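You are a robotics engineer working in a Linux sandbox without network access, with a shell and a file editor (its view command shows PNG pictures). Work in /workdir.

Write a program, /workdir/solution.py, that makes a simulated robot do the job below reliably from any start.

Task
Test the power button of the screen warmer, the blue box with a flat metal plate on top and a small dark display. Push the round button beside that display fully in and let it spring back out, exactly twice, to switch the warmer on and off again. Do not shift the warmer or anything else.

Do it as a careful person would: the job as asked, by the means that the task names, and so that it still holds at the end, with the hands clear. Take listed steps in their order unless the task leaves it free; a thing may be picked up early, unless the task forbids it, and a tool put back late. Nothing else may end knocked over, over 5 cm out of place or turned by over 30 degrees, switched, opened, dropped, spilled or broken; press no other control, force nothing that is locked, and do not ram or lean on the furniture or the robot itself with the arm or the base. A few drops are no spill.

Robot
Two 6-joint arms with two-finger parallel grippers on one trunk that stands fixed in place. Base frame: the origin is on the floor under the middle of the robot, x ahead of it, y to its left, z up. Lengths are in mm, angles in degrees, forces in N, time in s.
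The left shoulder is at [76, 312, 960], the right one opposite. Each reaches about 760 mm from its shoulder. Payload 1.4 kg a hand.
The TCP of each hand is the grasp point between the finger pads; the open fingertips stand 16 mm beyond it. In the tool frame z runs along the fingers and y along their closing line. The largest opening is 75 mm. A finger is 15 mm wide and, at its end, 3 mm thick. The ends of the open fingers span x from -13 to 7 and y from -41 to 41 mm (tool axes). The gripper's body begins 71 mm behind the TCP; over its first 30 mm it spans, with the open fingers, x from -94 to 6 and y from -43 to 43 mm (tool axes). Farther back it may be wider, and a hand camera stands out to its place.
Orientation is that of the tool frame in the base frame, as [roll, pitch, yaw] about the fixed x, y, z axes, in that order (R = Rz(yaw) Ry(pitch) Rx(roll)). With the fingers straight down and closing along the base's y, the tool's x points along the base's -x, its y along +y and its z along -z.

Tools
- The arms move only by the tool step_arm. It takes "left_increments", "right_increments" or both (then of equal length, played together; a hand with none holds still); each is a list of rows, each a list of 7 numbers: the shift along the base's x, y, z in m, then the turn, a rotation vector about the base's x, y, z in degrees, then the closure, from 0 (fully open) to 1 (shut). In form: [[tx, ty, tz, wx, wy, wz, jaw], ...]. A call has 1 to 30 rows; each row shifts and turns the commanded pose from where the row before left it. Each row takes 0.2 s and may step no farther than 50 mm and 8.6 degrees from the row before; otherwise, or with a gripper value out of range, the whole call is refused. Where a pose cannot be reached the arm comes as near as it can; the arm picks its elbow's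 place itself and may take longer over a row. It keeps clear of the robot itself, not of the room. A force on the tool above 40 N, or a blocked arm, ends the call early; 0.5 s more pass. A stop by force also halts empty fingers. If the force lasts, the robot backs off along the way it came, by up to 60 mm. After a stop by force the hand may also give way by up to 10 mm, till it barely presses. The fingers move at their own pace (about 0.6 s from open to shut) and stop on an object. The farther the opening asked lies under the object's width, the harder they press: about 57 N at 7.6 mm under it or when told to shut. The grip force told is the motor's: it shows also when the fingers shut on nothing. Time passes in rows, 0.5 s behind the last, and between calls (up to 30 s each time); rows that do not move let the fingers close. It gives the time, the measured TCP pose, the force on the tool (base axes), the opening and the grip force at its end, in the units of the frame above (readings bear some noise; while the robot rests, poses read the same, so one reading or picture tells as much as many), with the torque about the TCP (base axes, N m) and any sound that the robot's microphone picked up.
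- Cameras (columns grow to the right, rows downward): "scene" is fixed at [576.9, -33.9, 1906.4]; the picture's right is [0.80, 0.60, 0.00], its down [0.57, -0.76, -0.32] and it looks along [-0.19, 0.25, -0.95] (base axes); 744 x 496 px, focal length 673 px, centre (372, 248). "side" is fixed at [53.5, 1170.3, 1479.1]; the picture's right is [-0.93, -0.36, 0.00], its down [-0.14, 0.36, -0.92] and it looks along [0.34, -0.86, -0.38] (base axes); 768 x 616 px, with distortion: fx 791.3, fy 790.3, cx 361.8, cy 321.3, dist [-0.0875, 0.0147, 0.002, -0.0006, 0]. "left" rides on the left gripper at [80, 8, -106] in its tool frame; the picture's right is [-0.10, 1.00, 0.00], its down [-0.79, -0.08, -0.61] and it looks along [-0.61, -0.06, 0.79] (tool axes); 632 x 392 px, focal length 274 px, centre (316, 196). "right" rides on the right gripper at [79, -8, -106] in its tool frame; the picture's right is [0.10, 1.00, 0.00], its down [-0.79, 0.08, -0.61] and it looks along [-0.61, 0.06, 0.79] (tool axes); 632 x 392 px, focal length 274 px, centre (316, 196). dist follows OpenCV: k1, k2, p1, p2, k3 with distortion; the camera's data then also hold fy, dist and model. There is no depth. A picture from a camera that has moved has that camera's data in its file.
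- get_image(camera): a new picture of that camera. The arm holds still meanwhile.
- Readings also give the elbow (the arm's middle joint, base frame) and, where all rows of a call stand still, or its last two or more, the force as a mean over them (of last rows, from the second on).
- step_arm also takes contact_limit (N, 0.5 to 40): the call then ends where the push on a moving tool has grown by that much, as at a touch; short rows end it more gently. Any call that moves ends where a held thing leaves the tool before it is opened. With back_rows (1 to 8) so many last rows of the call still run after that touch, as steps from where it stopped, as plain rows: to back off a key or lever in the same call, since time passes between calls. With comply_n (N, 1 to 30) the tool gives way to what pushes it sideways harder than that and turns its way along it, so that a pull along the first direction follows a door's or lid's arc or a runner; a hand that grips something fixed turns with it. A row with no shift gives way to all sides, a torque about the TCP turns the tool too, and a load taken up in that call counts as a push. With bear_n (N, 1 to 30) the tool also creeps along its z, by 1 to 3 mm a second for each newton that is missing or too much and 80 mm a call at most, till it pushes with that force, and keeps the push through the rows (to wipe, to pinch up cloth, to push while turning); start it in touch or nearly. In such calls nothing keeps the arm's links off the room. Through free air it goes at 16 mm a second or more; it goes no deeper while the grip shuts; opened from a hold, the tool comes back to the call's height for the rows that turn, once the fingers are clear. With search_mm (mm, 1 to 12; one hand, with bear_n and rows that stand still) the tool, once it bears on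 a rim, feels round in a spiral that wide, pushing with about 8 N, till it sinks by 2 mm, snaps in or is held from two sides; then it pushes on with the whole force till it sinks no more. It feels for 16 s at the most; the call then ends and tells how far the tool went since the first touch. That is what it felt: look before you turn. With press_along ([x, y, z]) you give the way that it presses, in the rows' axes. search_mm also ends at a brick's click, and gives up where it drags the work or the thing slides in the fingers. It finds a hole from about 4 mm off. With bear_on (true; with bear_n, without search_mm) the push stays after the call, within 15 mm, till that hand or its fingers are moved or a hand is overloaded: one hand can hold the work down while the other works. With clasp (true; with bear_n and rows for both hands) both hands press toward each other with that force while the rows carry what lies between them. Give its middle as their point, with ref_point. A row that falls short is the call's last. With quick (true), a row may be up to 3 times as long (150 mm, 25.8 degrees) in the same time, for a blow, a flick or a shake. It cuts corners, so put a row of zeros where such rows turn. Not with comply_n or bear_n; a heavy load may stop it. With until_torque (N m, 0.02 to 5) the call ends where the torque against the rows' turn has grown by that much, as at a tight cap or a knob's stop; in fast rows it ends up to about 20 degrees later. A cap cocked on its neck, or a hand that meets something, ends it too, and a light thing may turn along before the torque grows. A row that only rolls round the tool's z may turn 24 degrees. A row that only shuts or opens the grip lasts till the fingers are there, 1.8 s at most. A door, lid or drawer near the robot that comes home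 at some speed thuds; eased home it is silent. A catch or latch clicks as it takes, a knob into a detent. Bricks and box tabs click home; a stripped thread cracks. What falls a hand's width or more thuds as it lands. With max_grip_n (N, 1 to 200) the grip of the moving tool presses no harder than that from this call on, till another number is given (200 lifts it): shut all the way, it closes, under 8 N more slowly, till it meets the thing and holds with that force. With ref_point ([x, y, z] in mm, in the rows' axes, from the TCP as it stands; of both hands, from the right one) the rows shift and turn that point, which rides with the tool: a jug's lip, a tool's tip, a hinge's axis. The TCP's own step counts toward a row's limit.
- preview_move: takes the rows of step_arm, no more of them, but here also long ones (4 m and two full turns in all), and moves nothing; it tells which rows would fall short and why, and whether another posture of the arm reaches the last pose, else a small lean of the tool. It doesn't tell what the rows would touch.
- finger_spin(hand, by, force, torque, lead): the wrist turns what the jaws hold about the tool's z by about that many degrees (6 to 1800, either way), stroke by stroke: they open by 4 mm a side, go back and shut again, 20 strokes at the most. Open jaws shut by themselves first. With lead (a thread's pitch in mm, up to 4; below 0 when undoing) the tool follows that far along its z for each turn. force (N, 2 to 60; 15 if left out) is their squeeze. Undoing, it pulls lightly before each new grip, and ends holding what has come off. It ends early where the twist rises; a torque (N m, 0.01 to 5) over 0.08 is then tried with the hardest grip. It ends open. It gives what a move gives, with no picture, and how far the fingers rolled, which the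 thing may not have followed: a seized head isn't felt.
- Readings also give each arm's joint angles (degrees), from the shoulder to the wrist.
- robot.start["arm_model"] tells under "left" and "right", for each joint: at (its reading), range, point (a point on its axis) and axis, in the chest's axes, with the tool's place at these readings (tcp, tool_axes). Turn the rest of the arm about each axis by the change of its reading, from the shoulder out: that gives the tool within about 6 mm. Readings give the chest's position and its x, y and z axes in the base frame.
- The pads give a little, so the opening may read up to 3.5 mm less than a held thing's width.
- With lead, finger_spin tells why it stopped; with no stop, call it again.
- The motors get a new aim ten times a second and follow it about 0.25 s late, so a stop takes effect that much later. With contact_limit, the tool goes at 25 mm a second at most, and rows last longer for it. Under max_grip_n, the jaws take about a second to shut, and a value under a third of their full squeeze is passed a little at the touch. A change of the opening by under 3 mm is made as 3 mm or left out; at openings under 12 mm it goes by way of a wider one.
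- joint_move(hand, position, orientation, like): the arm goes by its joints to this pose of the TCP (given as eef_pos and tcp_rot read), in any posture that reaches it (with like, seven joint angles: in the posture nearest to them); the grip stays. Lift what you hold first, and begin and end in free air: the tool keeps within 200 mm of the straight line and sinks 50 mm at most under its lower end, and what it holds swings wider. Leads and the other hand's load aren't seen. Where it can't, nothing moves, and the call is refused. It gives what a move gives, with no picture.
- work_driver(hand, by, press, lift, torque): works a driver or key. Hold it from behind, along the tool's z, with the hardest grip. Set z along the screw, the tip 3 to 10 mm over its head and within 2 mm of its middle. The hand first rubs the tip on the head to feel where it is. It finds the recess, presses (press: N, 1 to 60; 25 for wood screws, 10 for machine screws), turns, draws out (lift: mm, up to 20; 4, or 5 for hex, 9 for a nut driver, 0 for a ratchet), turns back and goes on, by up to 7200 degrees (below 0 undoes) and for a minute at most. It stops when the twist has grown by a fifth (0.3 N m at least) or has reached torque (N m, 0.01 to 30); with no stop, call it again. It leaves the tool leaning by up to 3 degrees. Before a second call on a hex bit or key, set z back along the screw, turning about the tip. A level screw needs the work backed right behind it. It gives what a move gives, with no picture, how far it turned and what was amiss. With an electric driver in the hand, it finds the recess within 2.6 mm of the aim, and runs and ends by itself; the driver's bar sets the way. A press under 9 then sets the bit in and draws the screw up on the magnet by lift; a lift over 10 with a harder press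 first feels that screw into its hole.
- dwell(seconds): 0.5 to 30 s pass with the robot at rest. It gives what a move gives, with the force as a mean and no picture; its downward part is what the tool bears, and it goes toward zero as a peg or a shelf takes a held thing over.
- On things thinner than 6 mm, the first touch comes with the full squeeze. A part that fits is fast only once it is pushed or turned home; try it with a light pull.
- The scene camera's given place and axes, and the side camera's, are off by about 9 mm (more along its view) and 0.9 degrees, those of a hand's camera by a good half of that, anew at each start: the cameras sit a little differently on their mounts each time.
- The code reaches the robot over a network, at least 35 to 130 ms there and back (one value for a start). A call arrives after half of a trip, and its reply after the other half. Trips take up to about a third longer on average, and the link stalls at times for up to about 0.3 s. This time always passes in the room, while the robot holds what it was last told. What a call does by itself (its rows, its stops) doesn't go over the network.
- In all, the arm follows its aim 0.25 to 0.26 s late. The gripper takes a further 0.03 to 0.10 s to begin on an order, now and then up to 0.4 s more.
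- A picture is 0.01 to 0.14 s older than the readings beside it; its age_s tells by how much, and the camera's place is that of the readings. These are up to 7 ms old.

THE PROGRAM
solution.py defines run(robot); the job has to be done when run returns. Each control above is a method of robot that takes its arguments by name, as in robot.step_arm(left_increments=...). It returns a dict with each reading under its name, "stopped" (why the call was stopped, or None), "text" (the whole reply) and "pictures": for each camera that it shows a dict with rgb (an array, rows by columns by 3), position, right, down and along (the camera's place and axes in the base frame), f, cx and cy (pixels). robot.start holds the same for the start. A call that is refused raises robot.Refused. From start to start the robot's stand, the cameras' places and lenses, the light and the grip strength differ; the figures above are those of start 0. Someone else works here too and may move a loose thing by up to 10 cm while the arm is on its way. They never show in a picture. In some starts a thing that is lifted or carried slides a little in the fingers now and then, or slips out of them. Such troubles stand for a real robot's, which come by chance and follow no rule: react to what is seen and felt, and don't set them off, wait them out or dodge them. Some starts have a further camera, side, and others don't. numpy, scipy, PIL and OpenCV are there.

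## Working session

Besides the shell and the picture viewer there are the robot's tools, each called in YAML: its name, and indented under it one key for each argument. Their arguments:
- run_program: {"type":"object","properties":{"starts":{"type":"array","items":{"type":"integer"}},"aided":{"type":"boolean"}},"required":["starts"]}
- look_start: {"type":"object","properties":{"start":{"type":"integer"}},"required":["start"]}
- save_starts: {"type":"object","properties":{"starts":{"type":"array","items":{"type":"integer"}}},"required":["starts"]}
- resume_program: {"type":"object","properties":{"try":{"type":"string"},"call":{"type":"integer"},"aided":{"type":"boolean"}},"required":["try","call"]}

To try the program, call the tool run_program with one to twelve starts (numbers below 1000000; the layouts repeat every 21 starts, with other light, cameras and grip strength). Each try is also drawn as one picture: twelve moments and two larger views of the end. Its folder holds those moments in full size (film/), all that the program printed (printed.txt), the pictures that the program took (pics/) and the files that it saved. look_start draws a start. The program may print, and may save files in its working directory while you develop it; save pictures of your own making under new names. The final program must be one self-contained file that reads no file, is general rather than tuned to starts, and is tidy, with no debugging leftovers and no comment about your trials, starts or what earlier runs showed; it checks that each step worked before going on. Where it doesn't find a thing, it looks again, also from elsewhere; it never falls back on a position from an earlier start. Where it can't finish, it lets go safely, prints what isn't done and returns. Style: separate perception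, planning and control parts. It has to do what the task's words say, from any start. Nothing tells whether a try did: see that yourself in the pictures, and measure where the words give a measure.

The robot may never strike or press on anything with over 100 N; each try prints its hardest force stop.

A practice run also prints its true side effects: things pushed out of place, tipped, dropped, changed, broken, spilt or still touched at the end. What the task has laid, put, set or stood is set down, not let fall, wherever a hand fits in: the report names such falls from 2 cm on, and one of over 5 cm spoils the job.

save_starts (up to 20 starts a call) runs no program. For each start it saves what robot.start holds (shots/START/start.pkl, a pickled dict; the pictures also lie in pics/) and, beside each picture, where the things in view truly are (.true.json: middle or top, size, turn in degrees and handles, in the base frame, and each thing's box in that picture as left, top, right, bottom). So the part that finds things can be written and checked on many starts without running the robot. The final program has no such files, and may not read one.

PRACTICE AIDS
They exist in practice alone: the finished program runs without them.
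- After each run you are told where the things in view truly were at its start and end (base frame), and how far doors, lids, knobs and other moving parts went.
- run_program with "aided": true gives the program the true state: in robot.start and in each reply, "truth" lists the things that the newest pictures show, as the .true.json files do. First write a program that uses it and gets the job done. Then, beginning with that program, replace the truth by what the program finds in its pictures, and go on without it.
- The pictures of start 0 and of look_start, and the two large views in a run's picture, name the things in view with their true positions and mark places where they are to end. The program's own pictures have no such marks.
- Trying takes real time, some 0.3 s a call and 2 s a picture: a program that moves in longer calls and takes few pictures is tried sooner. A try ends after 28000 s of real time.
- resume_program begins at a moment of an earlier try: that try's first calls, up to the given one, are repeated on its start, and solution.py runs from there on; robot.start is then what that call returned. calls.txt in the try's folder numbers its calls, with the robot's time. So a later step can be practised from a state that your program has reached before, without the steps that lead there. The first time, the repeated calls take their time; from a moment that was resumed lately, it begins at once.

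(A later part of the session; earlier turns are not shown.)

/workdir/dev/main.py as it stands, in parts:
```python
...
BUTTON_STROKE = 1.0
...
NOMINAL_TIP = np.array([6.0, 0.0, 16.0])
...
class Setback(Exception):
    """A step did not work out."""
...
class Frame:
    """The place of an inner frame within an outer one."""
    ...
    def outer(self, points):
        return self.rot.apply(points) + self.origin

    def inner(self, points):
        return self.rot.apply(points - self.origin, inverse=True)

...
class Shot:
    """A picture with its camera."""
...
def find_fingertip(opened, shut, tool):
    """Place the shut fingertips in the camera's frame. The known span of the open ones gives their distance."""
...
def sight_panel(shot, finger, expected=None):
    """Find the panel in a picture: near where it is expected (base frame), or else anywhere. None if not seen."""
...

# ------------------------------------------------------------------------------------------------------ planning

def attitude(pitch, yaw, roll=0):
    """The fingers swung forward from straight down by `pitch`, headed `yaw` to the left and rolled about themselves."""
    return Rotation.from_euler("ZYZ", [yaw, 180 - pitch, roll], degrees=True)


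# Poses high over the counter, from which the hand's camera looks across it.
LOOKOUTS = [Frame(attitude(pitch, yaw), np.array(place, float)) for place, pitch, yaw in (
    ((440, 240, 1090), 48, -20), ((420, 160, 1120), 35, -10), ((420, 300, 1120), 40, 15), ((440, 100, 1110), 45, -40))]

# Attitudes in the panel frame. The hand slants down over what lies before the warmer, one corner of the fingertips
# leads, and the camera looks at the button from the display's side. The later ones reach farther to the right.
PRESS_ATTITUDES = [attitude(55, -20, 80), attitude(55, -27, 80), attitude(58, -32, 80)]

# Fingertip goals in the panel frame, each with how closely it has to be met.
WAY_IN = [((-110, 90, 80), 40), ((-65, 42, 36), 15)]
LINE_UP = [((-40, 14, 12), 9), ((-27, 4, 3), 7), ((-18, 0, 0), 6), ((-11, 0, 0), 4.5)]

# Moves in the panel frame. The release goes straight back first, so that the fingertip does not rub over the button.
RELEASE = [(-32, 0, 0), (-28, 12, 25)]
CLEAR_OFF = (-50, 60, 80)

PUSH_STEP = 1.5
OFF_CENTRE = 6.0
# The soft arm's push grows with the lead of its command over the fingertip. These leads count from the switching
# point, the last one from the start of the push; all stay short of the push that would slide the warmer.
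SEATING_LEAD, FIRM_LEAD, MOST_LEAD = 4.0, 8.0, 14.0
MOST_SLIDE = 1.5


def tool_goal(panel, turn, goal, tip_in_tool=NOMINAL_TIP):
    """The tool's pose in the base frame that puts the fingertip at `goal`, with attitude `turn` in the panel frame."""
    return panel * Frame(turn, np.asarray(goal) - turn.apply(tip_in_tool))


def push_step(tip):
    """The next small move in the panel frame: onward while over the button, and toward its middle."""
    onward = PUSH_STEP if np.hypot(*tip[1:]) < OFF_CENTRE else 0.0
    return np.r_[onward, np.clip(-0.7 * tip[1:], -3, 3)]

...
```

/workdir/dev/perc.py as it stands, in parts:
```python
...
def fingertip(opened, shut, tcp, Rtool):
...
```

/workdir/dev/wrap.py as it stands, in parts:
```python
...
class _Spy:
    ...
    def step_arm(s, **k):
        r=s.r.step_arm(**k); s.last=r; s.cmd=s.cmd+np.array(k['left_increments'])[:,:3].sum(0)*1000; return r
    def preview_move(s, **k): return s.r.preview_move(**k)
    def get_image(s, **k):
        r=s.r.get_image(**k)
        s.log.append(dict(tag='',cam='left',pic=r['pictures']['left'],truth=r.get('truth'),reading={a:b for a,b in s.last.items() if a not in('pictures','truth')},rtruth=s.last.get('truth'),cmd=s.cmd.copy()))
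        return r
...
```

View /workdir/pics/a.png

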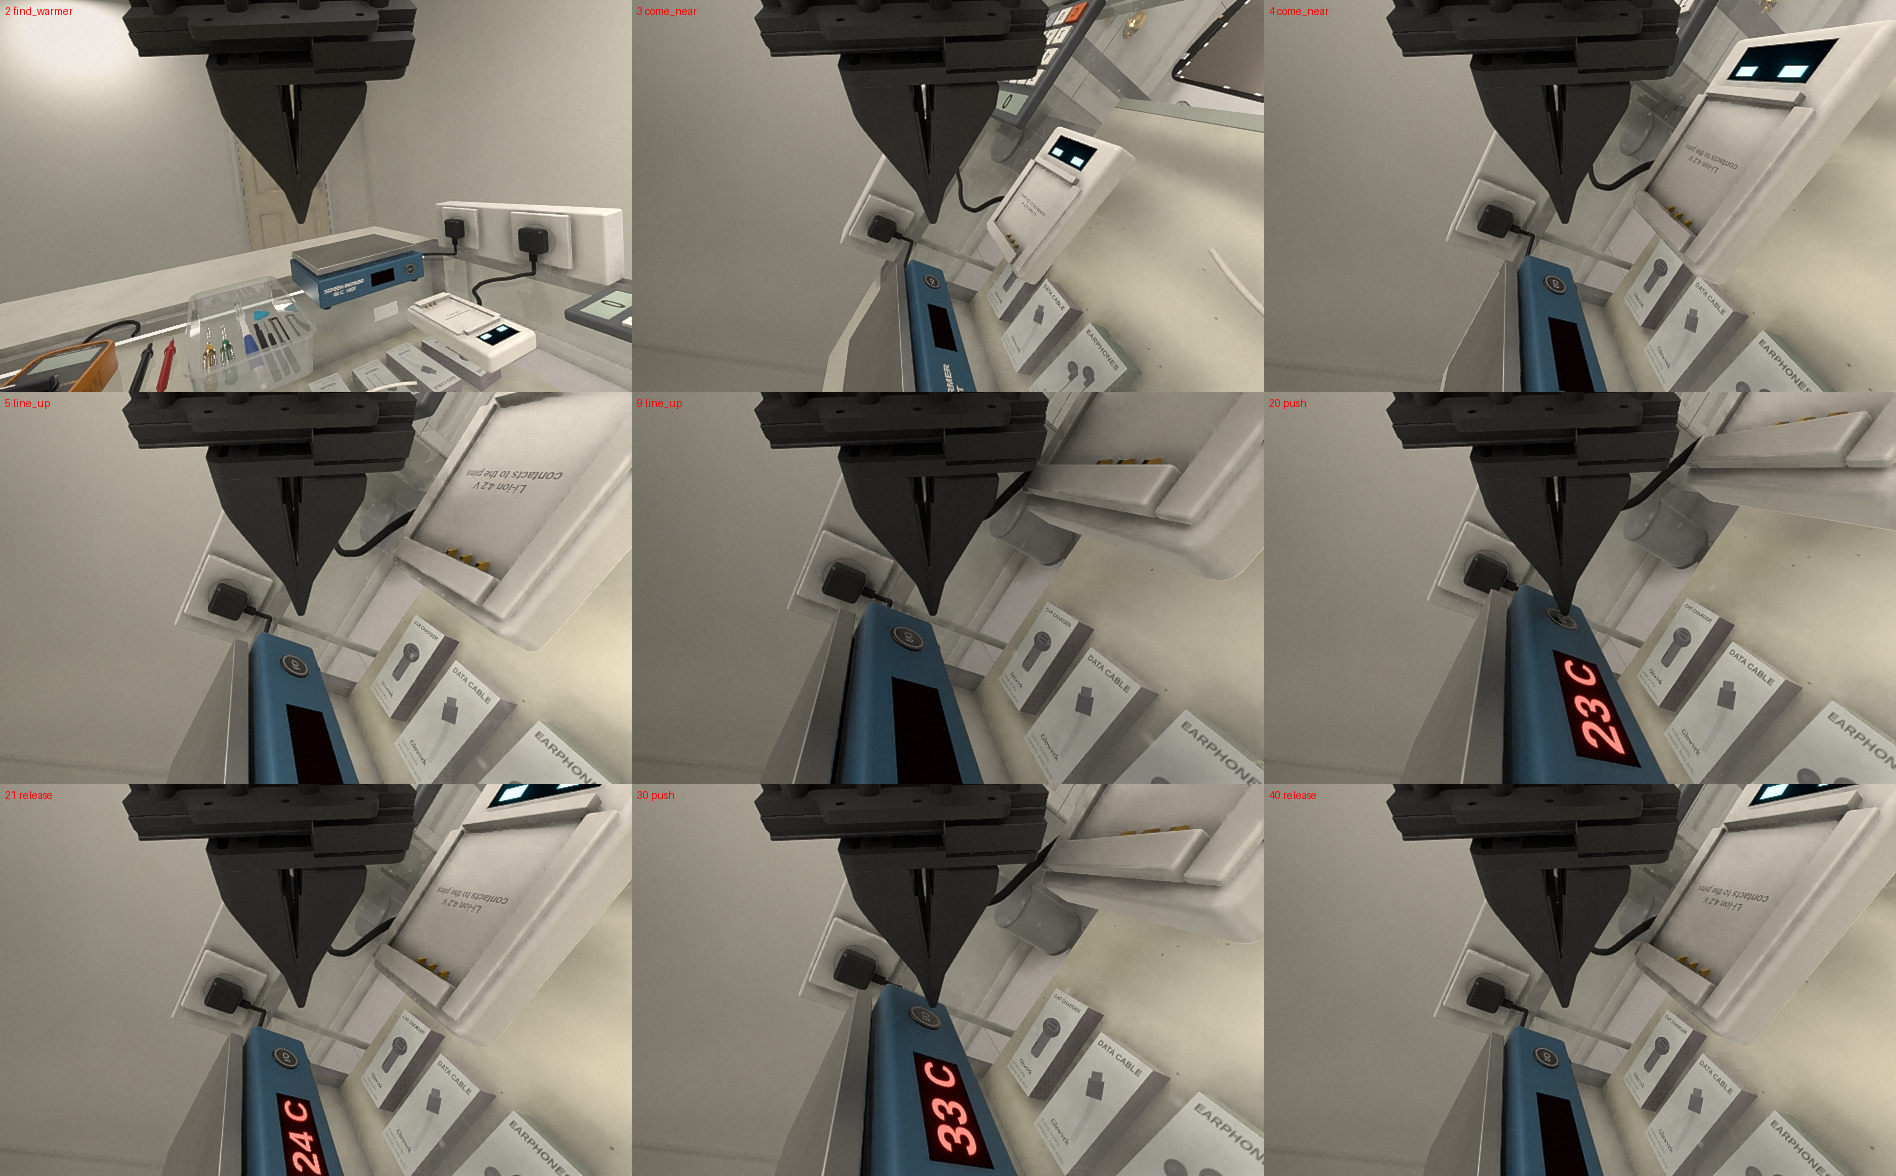

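```bash
cd /workdir; python - <<'EOF'
s=open('dev/main.py').read()
head=s[:s.index('# ------------------------------------------------------------------------------------------------------ planning')]
tail='''# ------------------------------------------------------------------------------------------------------ planning

def attitude(pitch, yaw, roll=0):
    """The fingers swung forward from straight down by `pitch`, headed `yaw` to the left and rolled about themselves."""
    return Rotation.from_euler("ZYZ", [yaw, 180 - pitch, roll], degrees=True)


# Poses high over the counter, from which the hand's camera looks across it.
LOOKOUTS = [Frame(attitude(pitch, yaw), np.array(place, float)) for place, pitch, yaw in (
    ((440, 240, 1090), 48, -20), ((420, 160, 1120), 35, -10), ((420, 300, 1120), 40, 15), ((440, 100, 1110), 45, -40))]

# Attitudes in the panel frame. The hand slants down over what lies before the warmer, one corner of the fingertips
# leads, and the camera looks at the button from the display's side. The later ones reach farther.
PRESS_ATTITUDES = [attitude(54, -20, 80), attitude(55, -27, 80), attitude(56, -33, 85), attitude(59, -34, 88)]
SPARE_REACHES = (30, 20, 10)

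# Fingertip goals in the panel frame, each with how closely it has to be met.
WAY_IN = [((-110, 90, 80), 40), ((-65, 40, 40), 18)]

# Moves in the panel frame. The soft arm sags as it reverses, so the release rises to keep the hand level.
RELEASE = (-60, 6, 32)
CLEAR_OFF = (-60, 50, 90)

AIM = np.array([0.0, 2.0])
PUSH_FROM = -9.0
PUSH_STEP = 1.5
OFF_CENTRE = 5.0
# The soft arm's push grows with the lead of its command over the fingertip. Two of these leads count from the
# switching point, the last one from the start of the push; all stay short of the push that would slide the warmer.
SEATING_LEAD, FIRM_LEAD, MOST_LEAD = 5.5, 8.5, 15.0
MOST_SLIDE = 1.5


def tool_goal(panel, turn, goal, tip_in_tool=NOMINAL_TIP):
    """The tool's pose in the base frame that puts the fingertip at `goal`, with attitude `turn` in the panel frame."""
    return panel * Frame(turn, np.asarray(goal) - turn.apply(tip_in_tool))


def glide_path(x):
    """Where the fingertip belongs across the face (y, z) at depth `x`: it comes down from the upper left."""
    return AIM + np.array([0.55, 0.6]) * np.maximum(0, [-20 - x, -12 - x])


def next_step(tip):
    """The next move in the panel frame: toward the glide path, and onward along it unless too far off it."""
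    gap = max(0.0, -6 - tip[0])
    error = glide_path(tip[0]) - tip[1:]
    onward = np.clip(0.4 * gap, PUSH_STEP, 16) if np.linalg.norm(error) < OFF_CENTRE + 0.6 * gap else 0.0
    most = 3 + 0.4 * gap
    return np.r_[onward, glide_path(tip[0] + onward) - glide_path(tip[0]) + np.clip(0.7 * error, -most, most)]


def is_fully_in(travel, lead_past_switch):
    return lead_past_switch >= (SEATING_LEAD if travel > 0.8 * BUTTON_STROKE else FIRM_LEAD)


# ------------------------------------------------------------------------------------------------------- control

class Hand:
    """The left arm with its gripper and camera."""

    def __init__(self, robot):
        self.robot = robot
        self.reading = robot.start
        self.closure = 0

    @property
    def tool(self):
        return Frame(Rotation.from_euler("xyz", self.reading["left_tcp_rot"], degrees=True),
                     np.array(self.reading["left_eef_pos"], float))

    def rows(self, shift, turn=np.zeros(3), pace=20):
        count = int(max(1, np.ceil(np.linalg.norm(shift) / pace), np.ceil(np.linalg.norm(turn) / 5)))
        return [[*map(float, shift / 1000 / count), *map(float, turn / count), self.closure]] * count

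    def rows_to(self, goal, pace):
        return self.rows(goal.origin - self.tool.origin, (goal.rot * self.tool.rot.inv()).as_rotvec(degrees=True), pace)

    def play(self, rows, settle=2):
        rows = rows + self.rows(np.zeros(3)) * settle
        for first in range(0, len(rows), 30):
            try:
                self.reading = self.robot.step_arm(left_increments=rows[first:first + 30])
            except self.robot.Refused as refusal:
                raise Setback(f"a move was refused ({refusal})") from refusal
            if self.reading["stopped"]:
                raise Setback(f"the arm was stopped ({self.reading['stopped']})")

    def shift(self, *shifts):
        self.play([row for shift in shifts for row in self.rows(shift)])

    def go(self, goal):
        self.play(self.rows_to(goal, pace=30))

    def reaches(self, goal):
        return "every row is in reach" in self.robot.preview_move(left_increments=self.rows_to(goal, 45)[:30])["text"]

    def set_closure(self, closure):
        if closure != self.closure:
            self.closure = closure
            self.play([], settle=5)

    def shot(self):
        return Shot(self.robot.get_image(camera="left")["pictures"]["left"])


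class ButtonTest:
    PRESSES = 2
    ATTEMPTS = 4

    def __init__(self, robot):
        self.hand = Hand(robot)
        self.finger = None
        self.seen = None
        self.near = False
        self.display_states = []
        self.clicks = 0
        self.full_presses = 0
        self.stuck = False

    @property
    def switchings(self):
        return max(len(self.display_states) - 1, self.clicks)

    @property
    def pending(self):
        return self.switchings < self.PRESSES and not self.stuck

    def look(self):
        for _ in range(2):
            seen = sight_panel(self.hand.shot(), self.finger, self.seen.panel)
            if seen:
                self.seen = seen
                if self.display_states[-1:] != [seen.lit]:
                    self.display_states.append(seen.lit)
                return
        raise Setback("the warmer's panel was lost from view")

    def shift(self, *shifts):
        self.hand.shift(*self.seen.panel.rot.apply(shifts))

    def measure_fingertip(self):
        self.hand.set_closure(0)
        opened = self.hand.shot()
        self.hand.set_closure(1)
        return find_fingertip(opened, self.hand.shot(), self.hand.tool)

    def find_warmer(self, first):
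        for lookout in LOOKOUTS[first:] + LOOKOUTS[:first]:
            self.hand.go(lookout)
            self.finger = self.finger or self.measure_fingertip()
            seen = self.finger and sight_panel(self.hand.shot(), self.finger)
            if seen:
                self.seen = seen
                return
        raise Setback("the warmer's button was not found" if self.finger else "the fingertips could not be made out")

    def reachable_attitude(self):
        for spare, turn in product(SPARE_REACHES, PRESS_ATTITUDES):
            if self.hand.reaches(tool_goal(self.seen.panel, turn, (spare, 0, 12))):
                return turn
        raise Setback("the button is out of reach")

    def come_near(self):
        for goal, tolerance in WAY_IN:
            for _ in range(3):
                tip_in_tool = self.hand.tool.inner(self.seen.panel.outer(self.seen.tip))
                target = tool_goal(self.seen.panel, self.reachable_attitude(), goal, tip_in_tool)
                self.near = True
                self.hand.go(target)
                self.look()
                if np.linalg.norm(self.seen.tip - goal) < tolerance:
                    break
            else:
                raise Setback("the hand did not get before the warmer")

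    def line_up(self):
        """Glide in to just before the button."""
        for _ in range(16):
            before = self.seen.panel
            self.shift(next_step(self.seen.tip))
            self.look()
            if np.linalg.norm(self.seen.panel.origin - before.origin) > 15:
                raise Setback("the warmer has been moved")
            if self.seen.tip[0] > PUSH_FROM:
                return
        raise Setback("the fingertip did not line up with the button")

    def push(self):
        """Advance in small steps until the warmer has switched and the button is fully in."""
        start, switchings = self.seen, self.switchings
        commanded, lead_at_switch = 0.0, None
        for _ in range(30):
            step = next_step(self.seen.tip)
            self.shift(step)
            self.clicks += "click" in self.hand.reading["text"]
            self.look()
            commanded += step[0]
            lead = commanded - (self.seen.tip[0] - start.tip[0])
            if self.switchings > switchings:
                lead_at_switch = lead if lead_at_switch is None else lead_at_switch
                if is_fully_in(self.seen.travel - start.travel, lead - lead_at_switch):
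                    self.full_presses += 1
                    return
            if lead > MOST_LEAD or start.panel.inner(self.seen.panel.origin)[0] > MOST_SLIDE:
                break
        print("A push was ended before the button was seen to be fully in.")

    def release(self):
        self.shift(RELEASE)
        self.look()
        if self.seen.tip[0] > -20:
            raise Setback("the fingertip did not come off the button")
        self.stuck = self.seen.travel > 0.7 * BUTTON_STROKE

    def clear_off(self):
        if self.near:
            self.near = False
            try:
                self.shift(RELEASE if self.seen.tip[0] > -20 else np.zeros(3), CLEAR_OFF)
            except Setback as setback:
                print(f"While clearing off, {setback}.")

    def attempt(self, number):
        self.find_warmer(number % len(LOOKOUTS))
        self.come_near()
        for _ in range(self.PRESSES + 1):
            if self.pending:
                self.line_up()
                self.push()
                self.release()

    def carry_out(self):
        for number in range(self.ATTEMPTS):
            try:
                self.attempt(number)
            except Setback as setback:
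                print(f"Setback: {setback}.")
            finally:
                self.clear_off()
            if not self.pending:
                return

    def report(self):
        faults = []
        if self.switchings != self.PRESSES:
            faults.append(f"the warmer switched {self.switchings} times instead of {self.PRESSES}")
        if self.full_presses < self.switchings:
            faults.append(f"only {self.full_presses} of the presses were seen to go fully in")
        if self.stuck:
            faults.append("the button did not spring back out")
        if self.display_states[-1:] == [True]:
            faults.append("the warmer is still on")
        print("Not done: " + "; ".join(faults) + "." if faults else "Done: the warmer was switched on and off again.")


def run(robot):
    test = ButtonTest(robot)
    test.carry_out()
    test.report()
'''
open('dev/main.py','w').write(head+tail)
EOF
cat > dev/slowrel.py <<'EOF'

def release(self):
    for k in range(10):
        self.shift(np.array(RELEASE)/10); self.look()
ButtonTest.release=release
EOF
cat dev/main.py dev/slowrel.py dev/wrap.py > solution.py; python -c "import solution"
```

```text
(no output)
```

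run_program:
  starts: [1,4,3]
  aided: true

```text
start 1: the program ran to its end; ended at 93 s after 126 calls; force stops 0; side effects: none; picture: runs/009_start1/film.png
truly, at the start (base frame, mm): button middle [670.0, -18.0, 928.0], slid to -0.0 (shut 0.0, open 2.0); tweezer arm middle [413.0, 526.0, 904.0], turned to -0.0 degrees (shut 0.0, open 4.0); curved tweezers middle [419.0, 530.0, 905.0], turned 88.0 degrees; red lead plug middle [352.0, 319.0, 904.0], turned -125.0 degrees; phone battery middle [415.0, 388.0, 902.0], turned -102.0 degrees; minus key middle [385.0, -171.0, 915.0], slid to -0.0 (shut 0.0, open 2.0); plus key middle [361.0, -171.0, 915.0], slid to -0.0 (shut 0.0, open 2.0); times key middle [409.0, -171.0, 915.0], slid to -0.0 (shut 0.0, open 2.0); divide key middle [433.0, -171.0, 915.0], slid to -0.0 (shut 0.0, open 2.0); phone screen middle [353.0, 639.0, 902.0], turned -150.0 degrees; pot lid middle [425.0, 305.0, 961.0], turned -90.0 degrees; 3 key middle [385.0, -147.0, 915.0], slid to -0.0 (shut 0.0, open 2.0); equals key middle [361.0, -147.0, 915.0], slid to -0.0 (shut 0.0, open 2.0); 6 key middle [409.0, -147.0, 915.0], slid to -0.0 (shut 0.0, open 2.0); 9 key middle [433.0, -147.0, 915.0], slid to -0.0 (shut 0.0, open 2.0); yellow pot middle [425.0, 305.0, 931.0], turned -90.0 degrees
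truly, at the end (base frame, mm): button middle [670.0, -18.0, 928.0], slid to -0.0 (shut 0.0, open 2.0); charger pins middle [570.0, 40.0, 922.0], slid to -0.0 (shut 0.0, open 3.0); battery charger middle [530.0, 30.0, 913.0], turned -90.0 degrees; battery charger cord middle [582.0, -108.0, 906.0]; cracked screen middle [400.0, 100.0, 902.0], turned -10.0 degrees; screen warmer middle [740.0, 50.0, 932.0], turned -90.0 degrees; minus key middle [385.0, -171.0, 915.0], slid to -0.0 (shut 0.0, open 2.0); 7 key middle [433.0, -99.0, 915.0], slid to -0.0 (shut 0.0, open 2.0); plus key middle [361.0, -171.0, 915.0], slid to -0.0 (shut 0.0, open 2.0); needle file middle [632.0, 221.0, 904.0], turned -90.0 degrees; times key middle [409.0, -171.0, 915.0], slid to -0.0 (shut 0.0, open 2.0); flex cable tail middle [387.0, 141.0, 906.0], turned to 13.7 degrees (shut 0.0, open 150.0); divide key middle [433.0, -171.0, 915.0], slid to -0.0 (shut 0.0, open 2.0); solder pick middle [633.0, 231.0, 904.0], turned -90.0 degrees; 4 key middle [409.0, -99.0, 915.0], slid to -0.0 (shut 0.0, open 2.0); hex key middle [659.0, 217.0, 903.0], turned -90.0 degrees
truly, parts that move: button slides from 0 (shut) to 2 (open) mm: -0 at the start, -0 to 1 on the way, -0 at the end; tweezer arm turns from 0 (shut) to 4 (open) degrees: -0 at the start, -0 to -0 on the way, -0 at the end; minus key slides from 0 (shut) to 2 (open) mm: -0 at the start, -0 to -0 on the way, -0 at the end; plus key slides from 0 (shut) to 2 (open) mm: -0 at the start, -0 to -0 on the way, -0 at the end; times key slides from 0 (shut) to 2 (open) mm: -0 at the start, -0 to -0 on the way, -0 at the end; divide key slides from 0 (shut) to 2 (open) mm: -0 at the start, -0 to -0 on the way, -0 at the end; 3 key slides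 from 0 (shut) to 2 (open) mm: -0 at the start, -0 to -0 on the way, -0 at the end; equals key slides from 0 (shut) to 2 (open) mm: -0 at the start, -0 to -0 on the way, -0 at the end
Done: the warmer was switched on and off again.

start 4: the program ran to its end; ended at 91 s after 125 calls; force stops 0; side effects: none; picture: runs/009_start4/film.png
truly, at the start (base frame, mm): button middle [670.0, -18.0, 928.0], slid to -0.0 (shut 0.0, open 2.0); tweezer arm middle [413.0, 526.0, 904.0], turned to -0.0 degrees (shut 0.0, open 4.0); red lead plug middle [352.0, 319.0, 904.0], turned -125.0 degrees; curved tweezers middle [419.0, 530.0, 905.0], turned 88.0 degrees; phone battery middle [415.0, 388.0, 902.0], turned -102.0 degrees; minus key middle [385.0, -171.0, 915.0], slid to -0.0 (shut 0.0, open 2.0); plus key middle [361.0, -171.0, 915.0], slid to -0.0 (shut 0.0, open 2.0); times key middle [409.0, -171.0, 915.0], slid to -0.0 (shut 0.0, open 2.0); divide key middle [433.0, -171.0, 915.0], slid to -0.0 (shut 0.0, open 2.0); phone screen middle [353.0, 639.0, 902.0], turned -150.0 degrees; flex cable tail middle [389.0, 616.0, 906.0], turned to 13.7 degrees (shut 0.0, open 150.0); pot lid middle [425.0, 305.0, 961.0], turned -90.0 degrees; 3 key middle [385.0, -147.0, 915.0], slid to -0.0 (shut 0.0, open 2.0); equals key middle [361.0, -147.0, 915.0], slid to -0.0 (shut 0.0, open 2.0); 6 key middle [409.0, -147.0, 915.0], slid to -0.0 (shut 0.0, open 2.0); yellow pot middle [425.0, 305.0, 931.0], turned -90.0 degrees
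truly, at the end (base frame, mm): button middle [670.0, -18.0, 928.0], slid to -0.0 (shut 0.0, open 2.0); charger pins middle [570.0, 40.0, 922.0], slid to -0.0 (shut 0.0, open 3.0); battery charger middle [530.0, 30.0, 913.0], turned -90.0 degrees; battery charger cord middle [582.0, -108.0, 906.0]; cracked screen middle [400.0, 100.0, 902.0], turned -10.0 degrees; 7 key middle [433.0, -99.0, 915.0], slid to -0.0 (shut 0.0, open 2.0); screen warmer middle [740.0, 50.0, 932.0], turned -90.0 degrees; minus key middle [385.0, -171.0, 915.0], slid to -0.0 (shut 0.0, open 2.0); flex cable tail middle [387.0, 141.0, 906.0], turned to 13.7 degrees (shut 0.0, open 150.0); plus key middle [361.0, -171.0, 915.0], slid to -0.0 (shut 0.0, open 2.0); 4 key middle [409.0, -99.0, 915.0], slid to -0.0 (shut 0.0, open 2.0); times key middle [409.0, -171.0, 915.0], slid to -0.0 (shut 0.0, open 2.0); 8 key middle [433.0, -123.0, 915.0], slid to -0.0 (shut 0.0, open 2.0); needle file middle [632.0, 221.0, 904.0], turned -90.0 degrees; divide key middle [433.0, -171.0, 915.0], slid to -0.0 (shut 0.0, open 2.0); spare battery middle [420.0, 200.0, 902.0], turned -82.0 degrees
truly, parts that move: button slides from 0 (shut) to 2 (open) mm: -0 at the start, -0 to 1 on the way, -0 at the end; tweezer arm turns from 0 (shut) to 4 (open) degrees: -0 at the start, -0 to -0 on the way, -0 at the end; minus key slides from 0 (shut) to 2 (open) mm: -0 at the start, -0 to -0 on the way, -0 at the end; plus key slides from 0 (shut) to 2 (open) mm: -0 at the start, -0 to -0 on the way, -0 at the end; times key slides from 0 (shut) to 2 (open) mm: -0 at the start, -0 to -0 on the way, -0 at the end; divide key slides from 0 (shut) to 2 (open) mm: -0 at the start, -0 to -0 on the way, -0 at the end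; flex cable tail turns from 0 (shut) to 150 (open) degrees: 13.7 at the start, 13.7 to 13.7 on the way, 13.7 at the end; 3 key slides from 0 (shut) to 2 (open) mm: -0 at the start, -0 to -0 on the way, -0 at the end
Done: the warmer was switched on and off again.

start 3: the program ran to its end; ended at 85 s after 116 calls; force stops 0; side effects: none; picture: runs/009_start3/film.png
truly, at the start (base frame, mm): button middle [670.0, 82.0, 928.0], slid to -0.0 (shut 0.0, open 2.0); red lead plug middle [352.0, 419.0, 904.0], turned -125.0 degrees; pot lid middle [425.0, 405.0, 961.0], turned -90.0 degrees; phone battery middle [415.0, 488.0, 902.0], turned -102.0 degrees; yellow pot middle [425.0, 405.0, 931.0], turned -90.0 degrees; times key middle [409.0, -71.0, 915.0], slid to -0.0 (shut 0.0, open 2.0); minus key middle [385.0, -71.0, 915.0], slid to -0.0 (shut 0.0, open 2.0); divide key middle [433.0, -71.0, 915.0], slid to -0.0 (shut 0.0, open 2.0); plus key middle [361.0, -71.0, 915.0], slid to -0.0 (shut 0.0, open 2.0); 6 key middle [409.0, -47.0, 915.0], slid to -0.0 (shut 0.0, open 2.0); 3 key middle [385.0, -47.0, 915.0], slid to -0.0 (shut 0.0, open 2.0); 9 key middle [433.0, -47.0, 915.0], slid to -0.0 (shut 0.0, open 2.0); equals key middle [361.0, -47.0, 915.0], slid to -0.0 (shut 0.0, open 2.0); calculator middle [415.0, -35.0, 907.0], turned -90.0 degrees; tweezer arm middle [413.0, 626.0, 904.0], turned to -0.0 degrees (shut 0.0, open 4.0); curved tweezers middle [419.0, 630.0, 905.0], turned 88.0 degrees
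truly, at the end (base frame, mm): button middle [670.0, 82.0, 928.0], slid to -0.0 (shut 0.0, open 2.0); charger pins middle [570.0, 140.0, 922.0], slid to -0.0 (shut 0.0, open 3.0); battery charger middle [530.0, 130.0, 913.0], turned -90.0 degrees; battery charger cord middle [582.0, -8.0, 906.0]; cracked screen middle [400.0, 200.0, 902.0], turned -10.0 degrees; screen warmer middle [740.0, 150.0, 932.0], turned -90.0 degrees; times key middle [409.0, -71.0, 915.0], slid to -0.0 (shut 0.0, open 2.0); minus key middle [385.0, -71.0, 915.0], slid to -0.0 (shut 0.0, open 2.0); divide key middle [433.0, -71.0, 915.0], slid to -0.0 (shut 0.0, open 2.0); plus key middle [361.0, -71.0, 915.0], slid to -0.0 (shut 0.0, open 2.0); 7 key middle [433.0, 1.0, 915.0], slid to -0.0 (shut 0.0, open 2.0); needle file middle [632.0, 321.0, 904.0], turned -90.0 degrees; 4 key middle [409.0, 1.0, 915.0], slid to -0.0 (shut 0.0, open 2.0); 8 key middle [433.0, -23.0, 915.0], slid to -0.0 (shut 0.0, open 2.0); solder pick middle [633.0, 331.0, 904.0], turned -90.0 degrees; 6 key middle [409.0, -47.0, 915.0], slid to -0.0 (shut 0.0, open 2.0)
truly, parts that move: button slides from 0 (shut) to 2 (open) mm: -0 at the start, -0 to 1 on the way, -0 at the end; times key slides from 0 (shut) to 2 (open) mm: -0 at the start, -0 to -0 on the way, -0 at the end; minus key slides from 0 (shut) to 2 (open) mm: -0 at the start, -0 to -0 on the way, -0 at the end; divide key slides from 0 (shut) to 2 (open) mm: -0 at the start, -0 to -0 on the way, -0 at the end; plus key slides from 0 (shut) to 2 (open) mm: -0 at the start, -0 to -0 on the way, -0 at the end; 6 key slides from 0 (shut) to 2 (open) mm: -0 at the start, -0 to -0 on the way, -0 at the end; 3 key slides from 0 (shut) to 2 (open) mm: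 -0 at the start, -0 to -0 on the way, -0 at the end; 9 key slides from 0 (shut) to 2 (open) mm: -0 at the start, -0 to -0 on the way, -0 at the end
Done: the warmer was switched on and off again.
```

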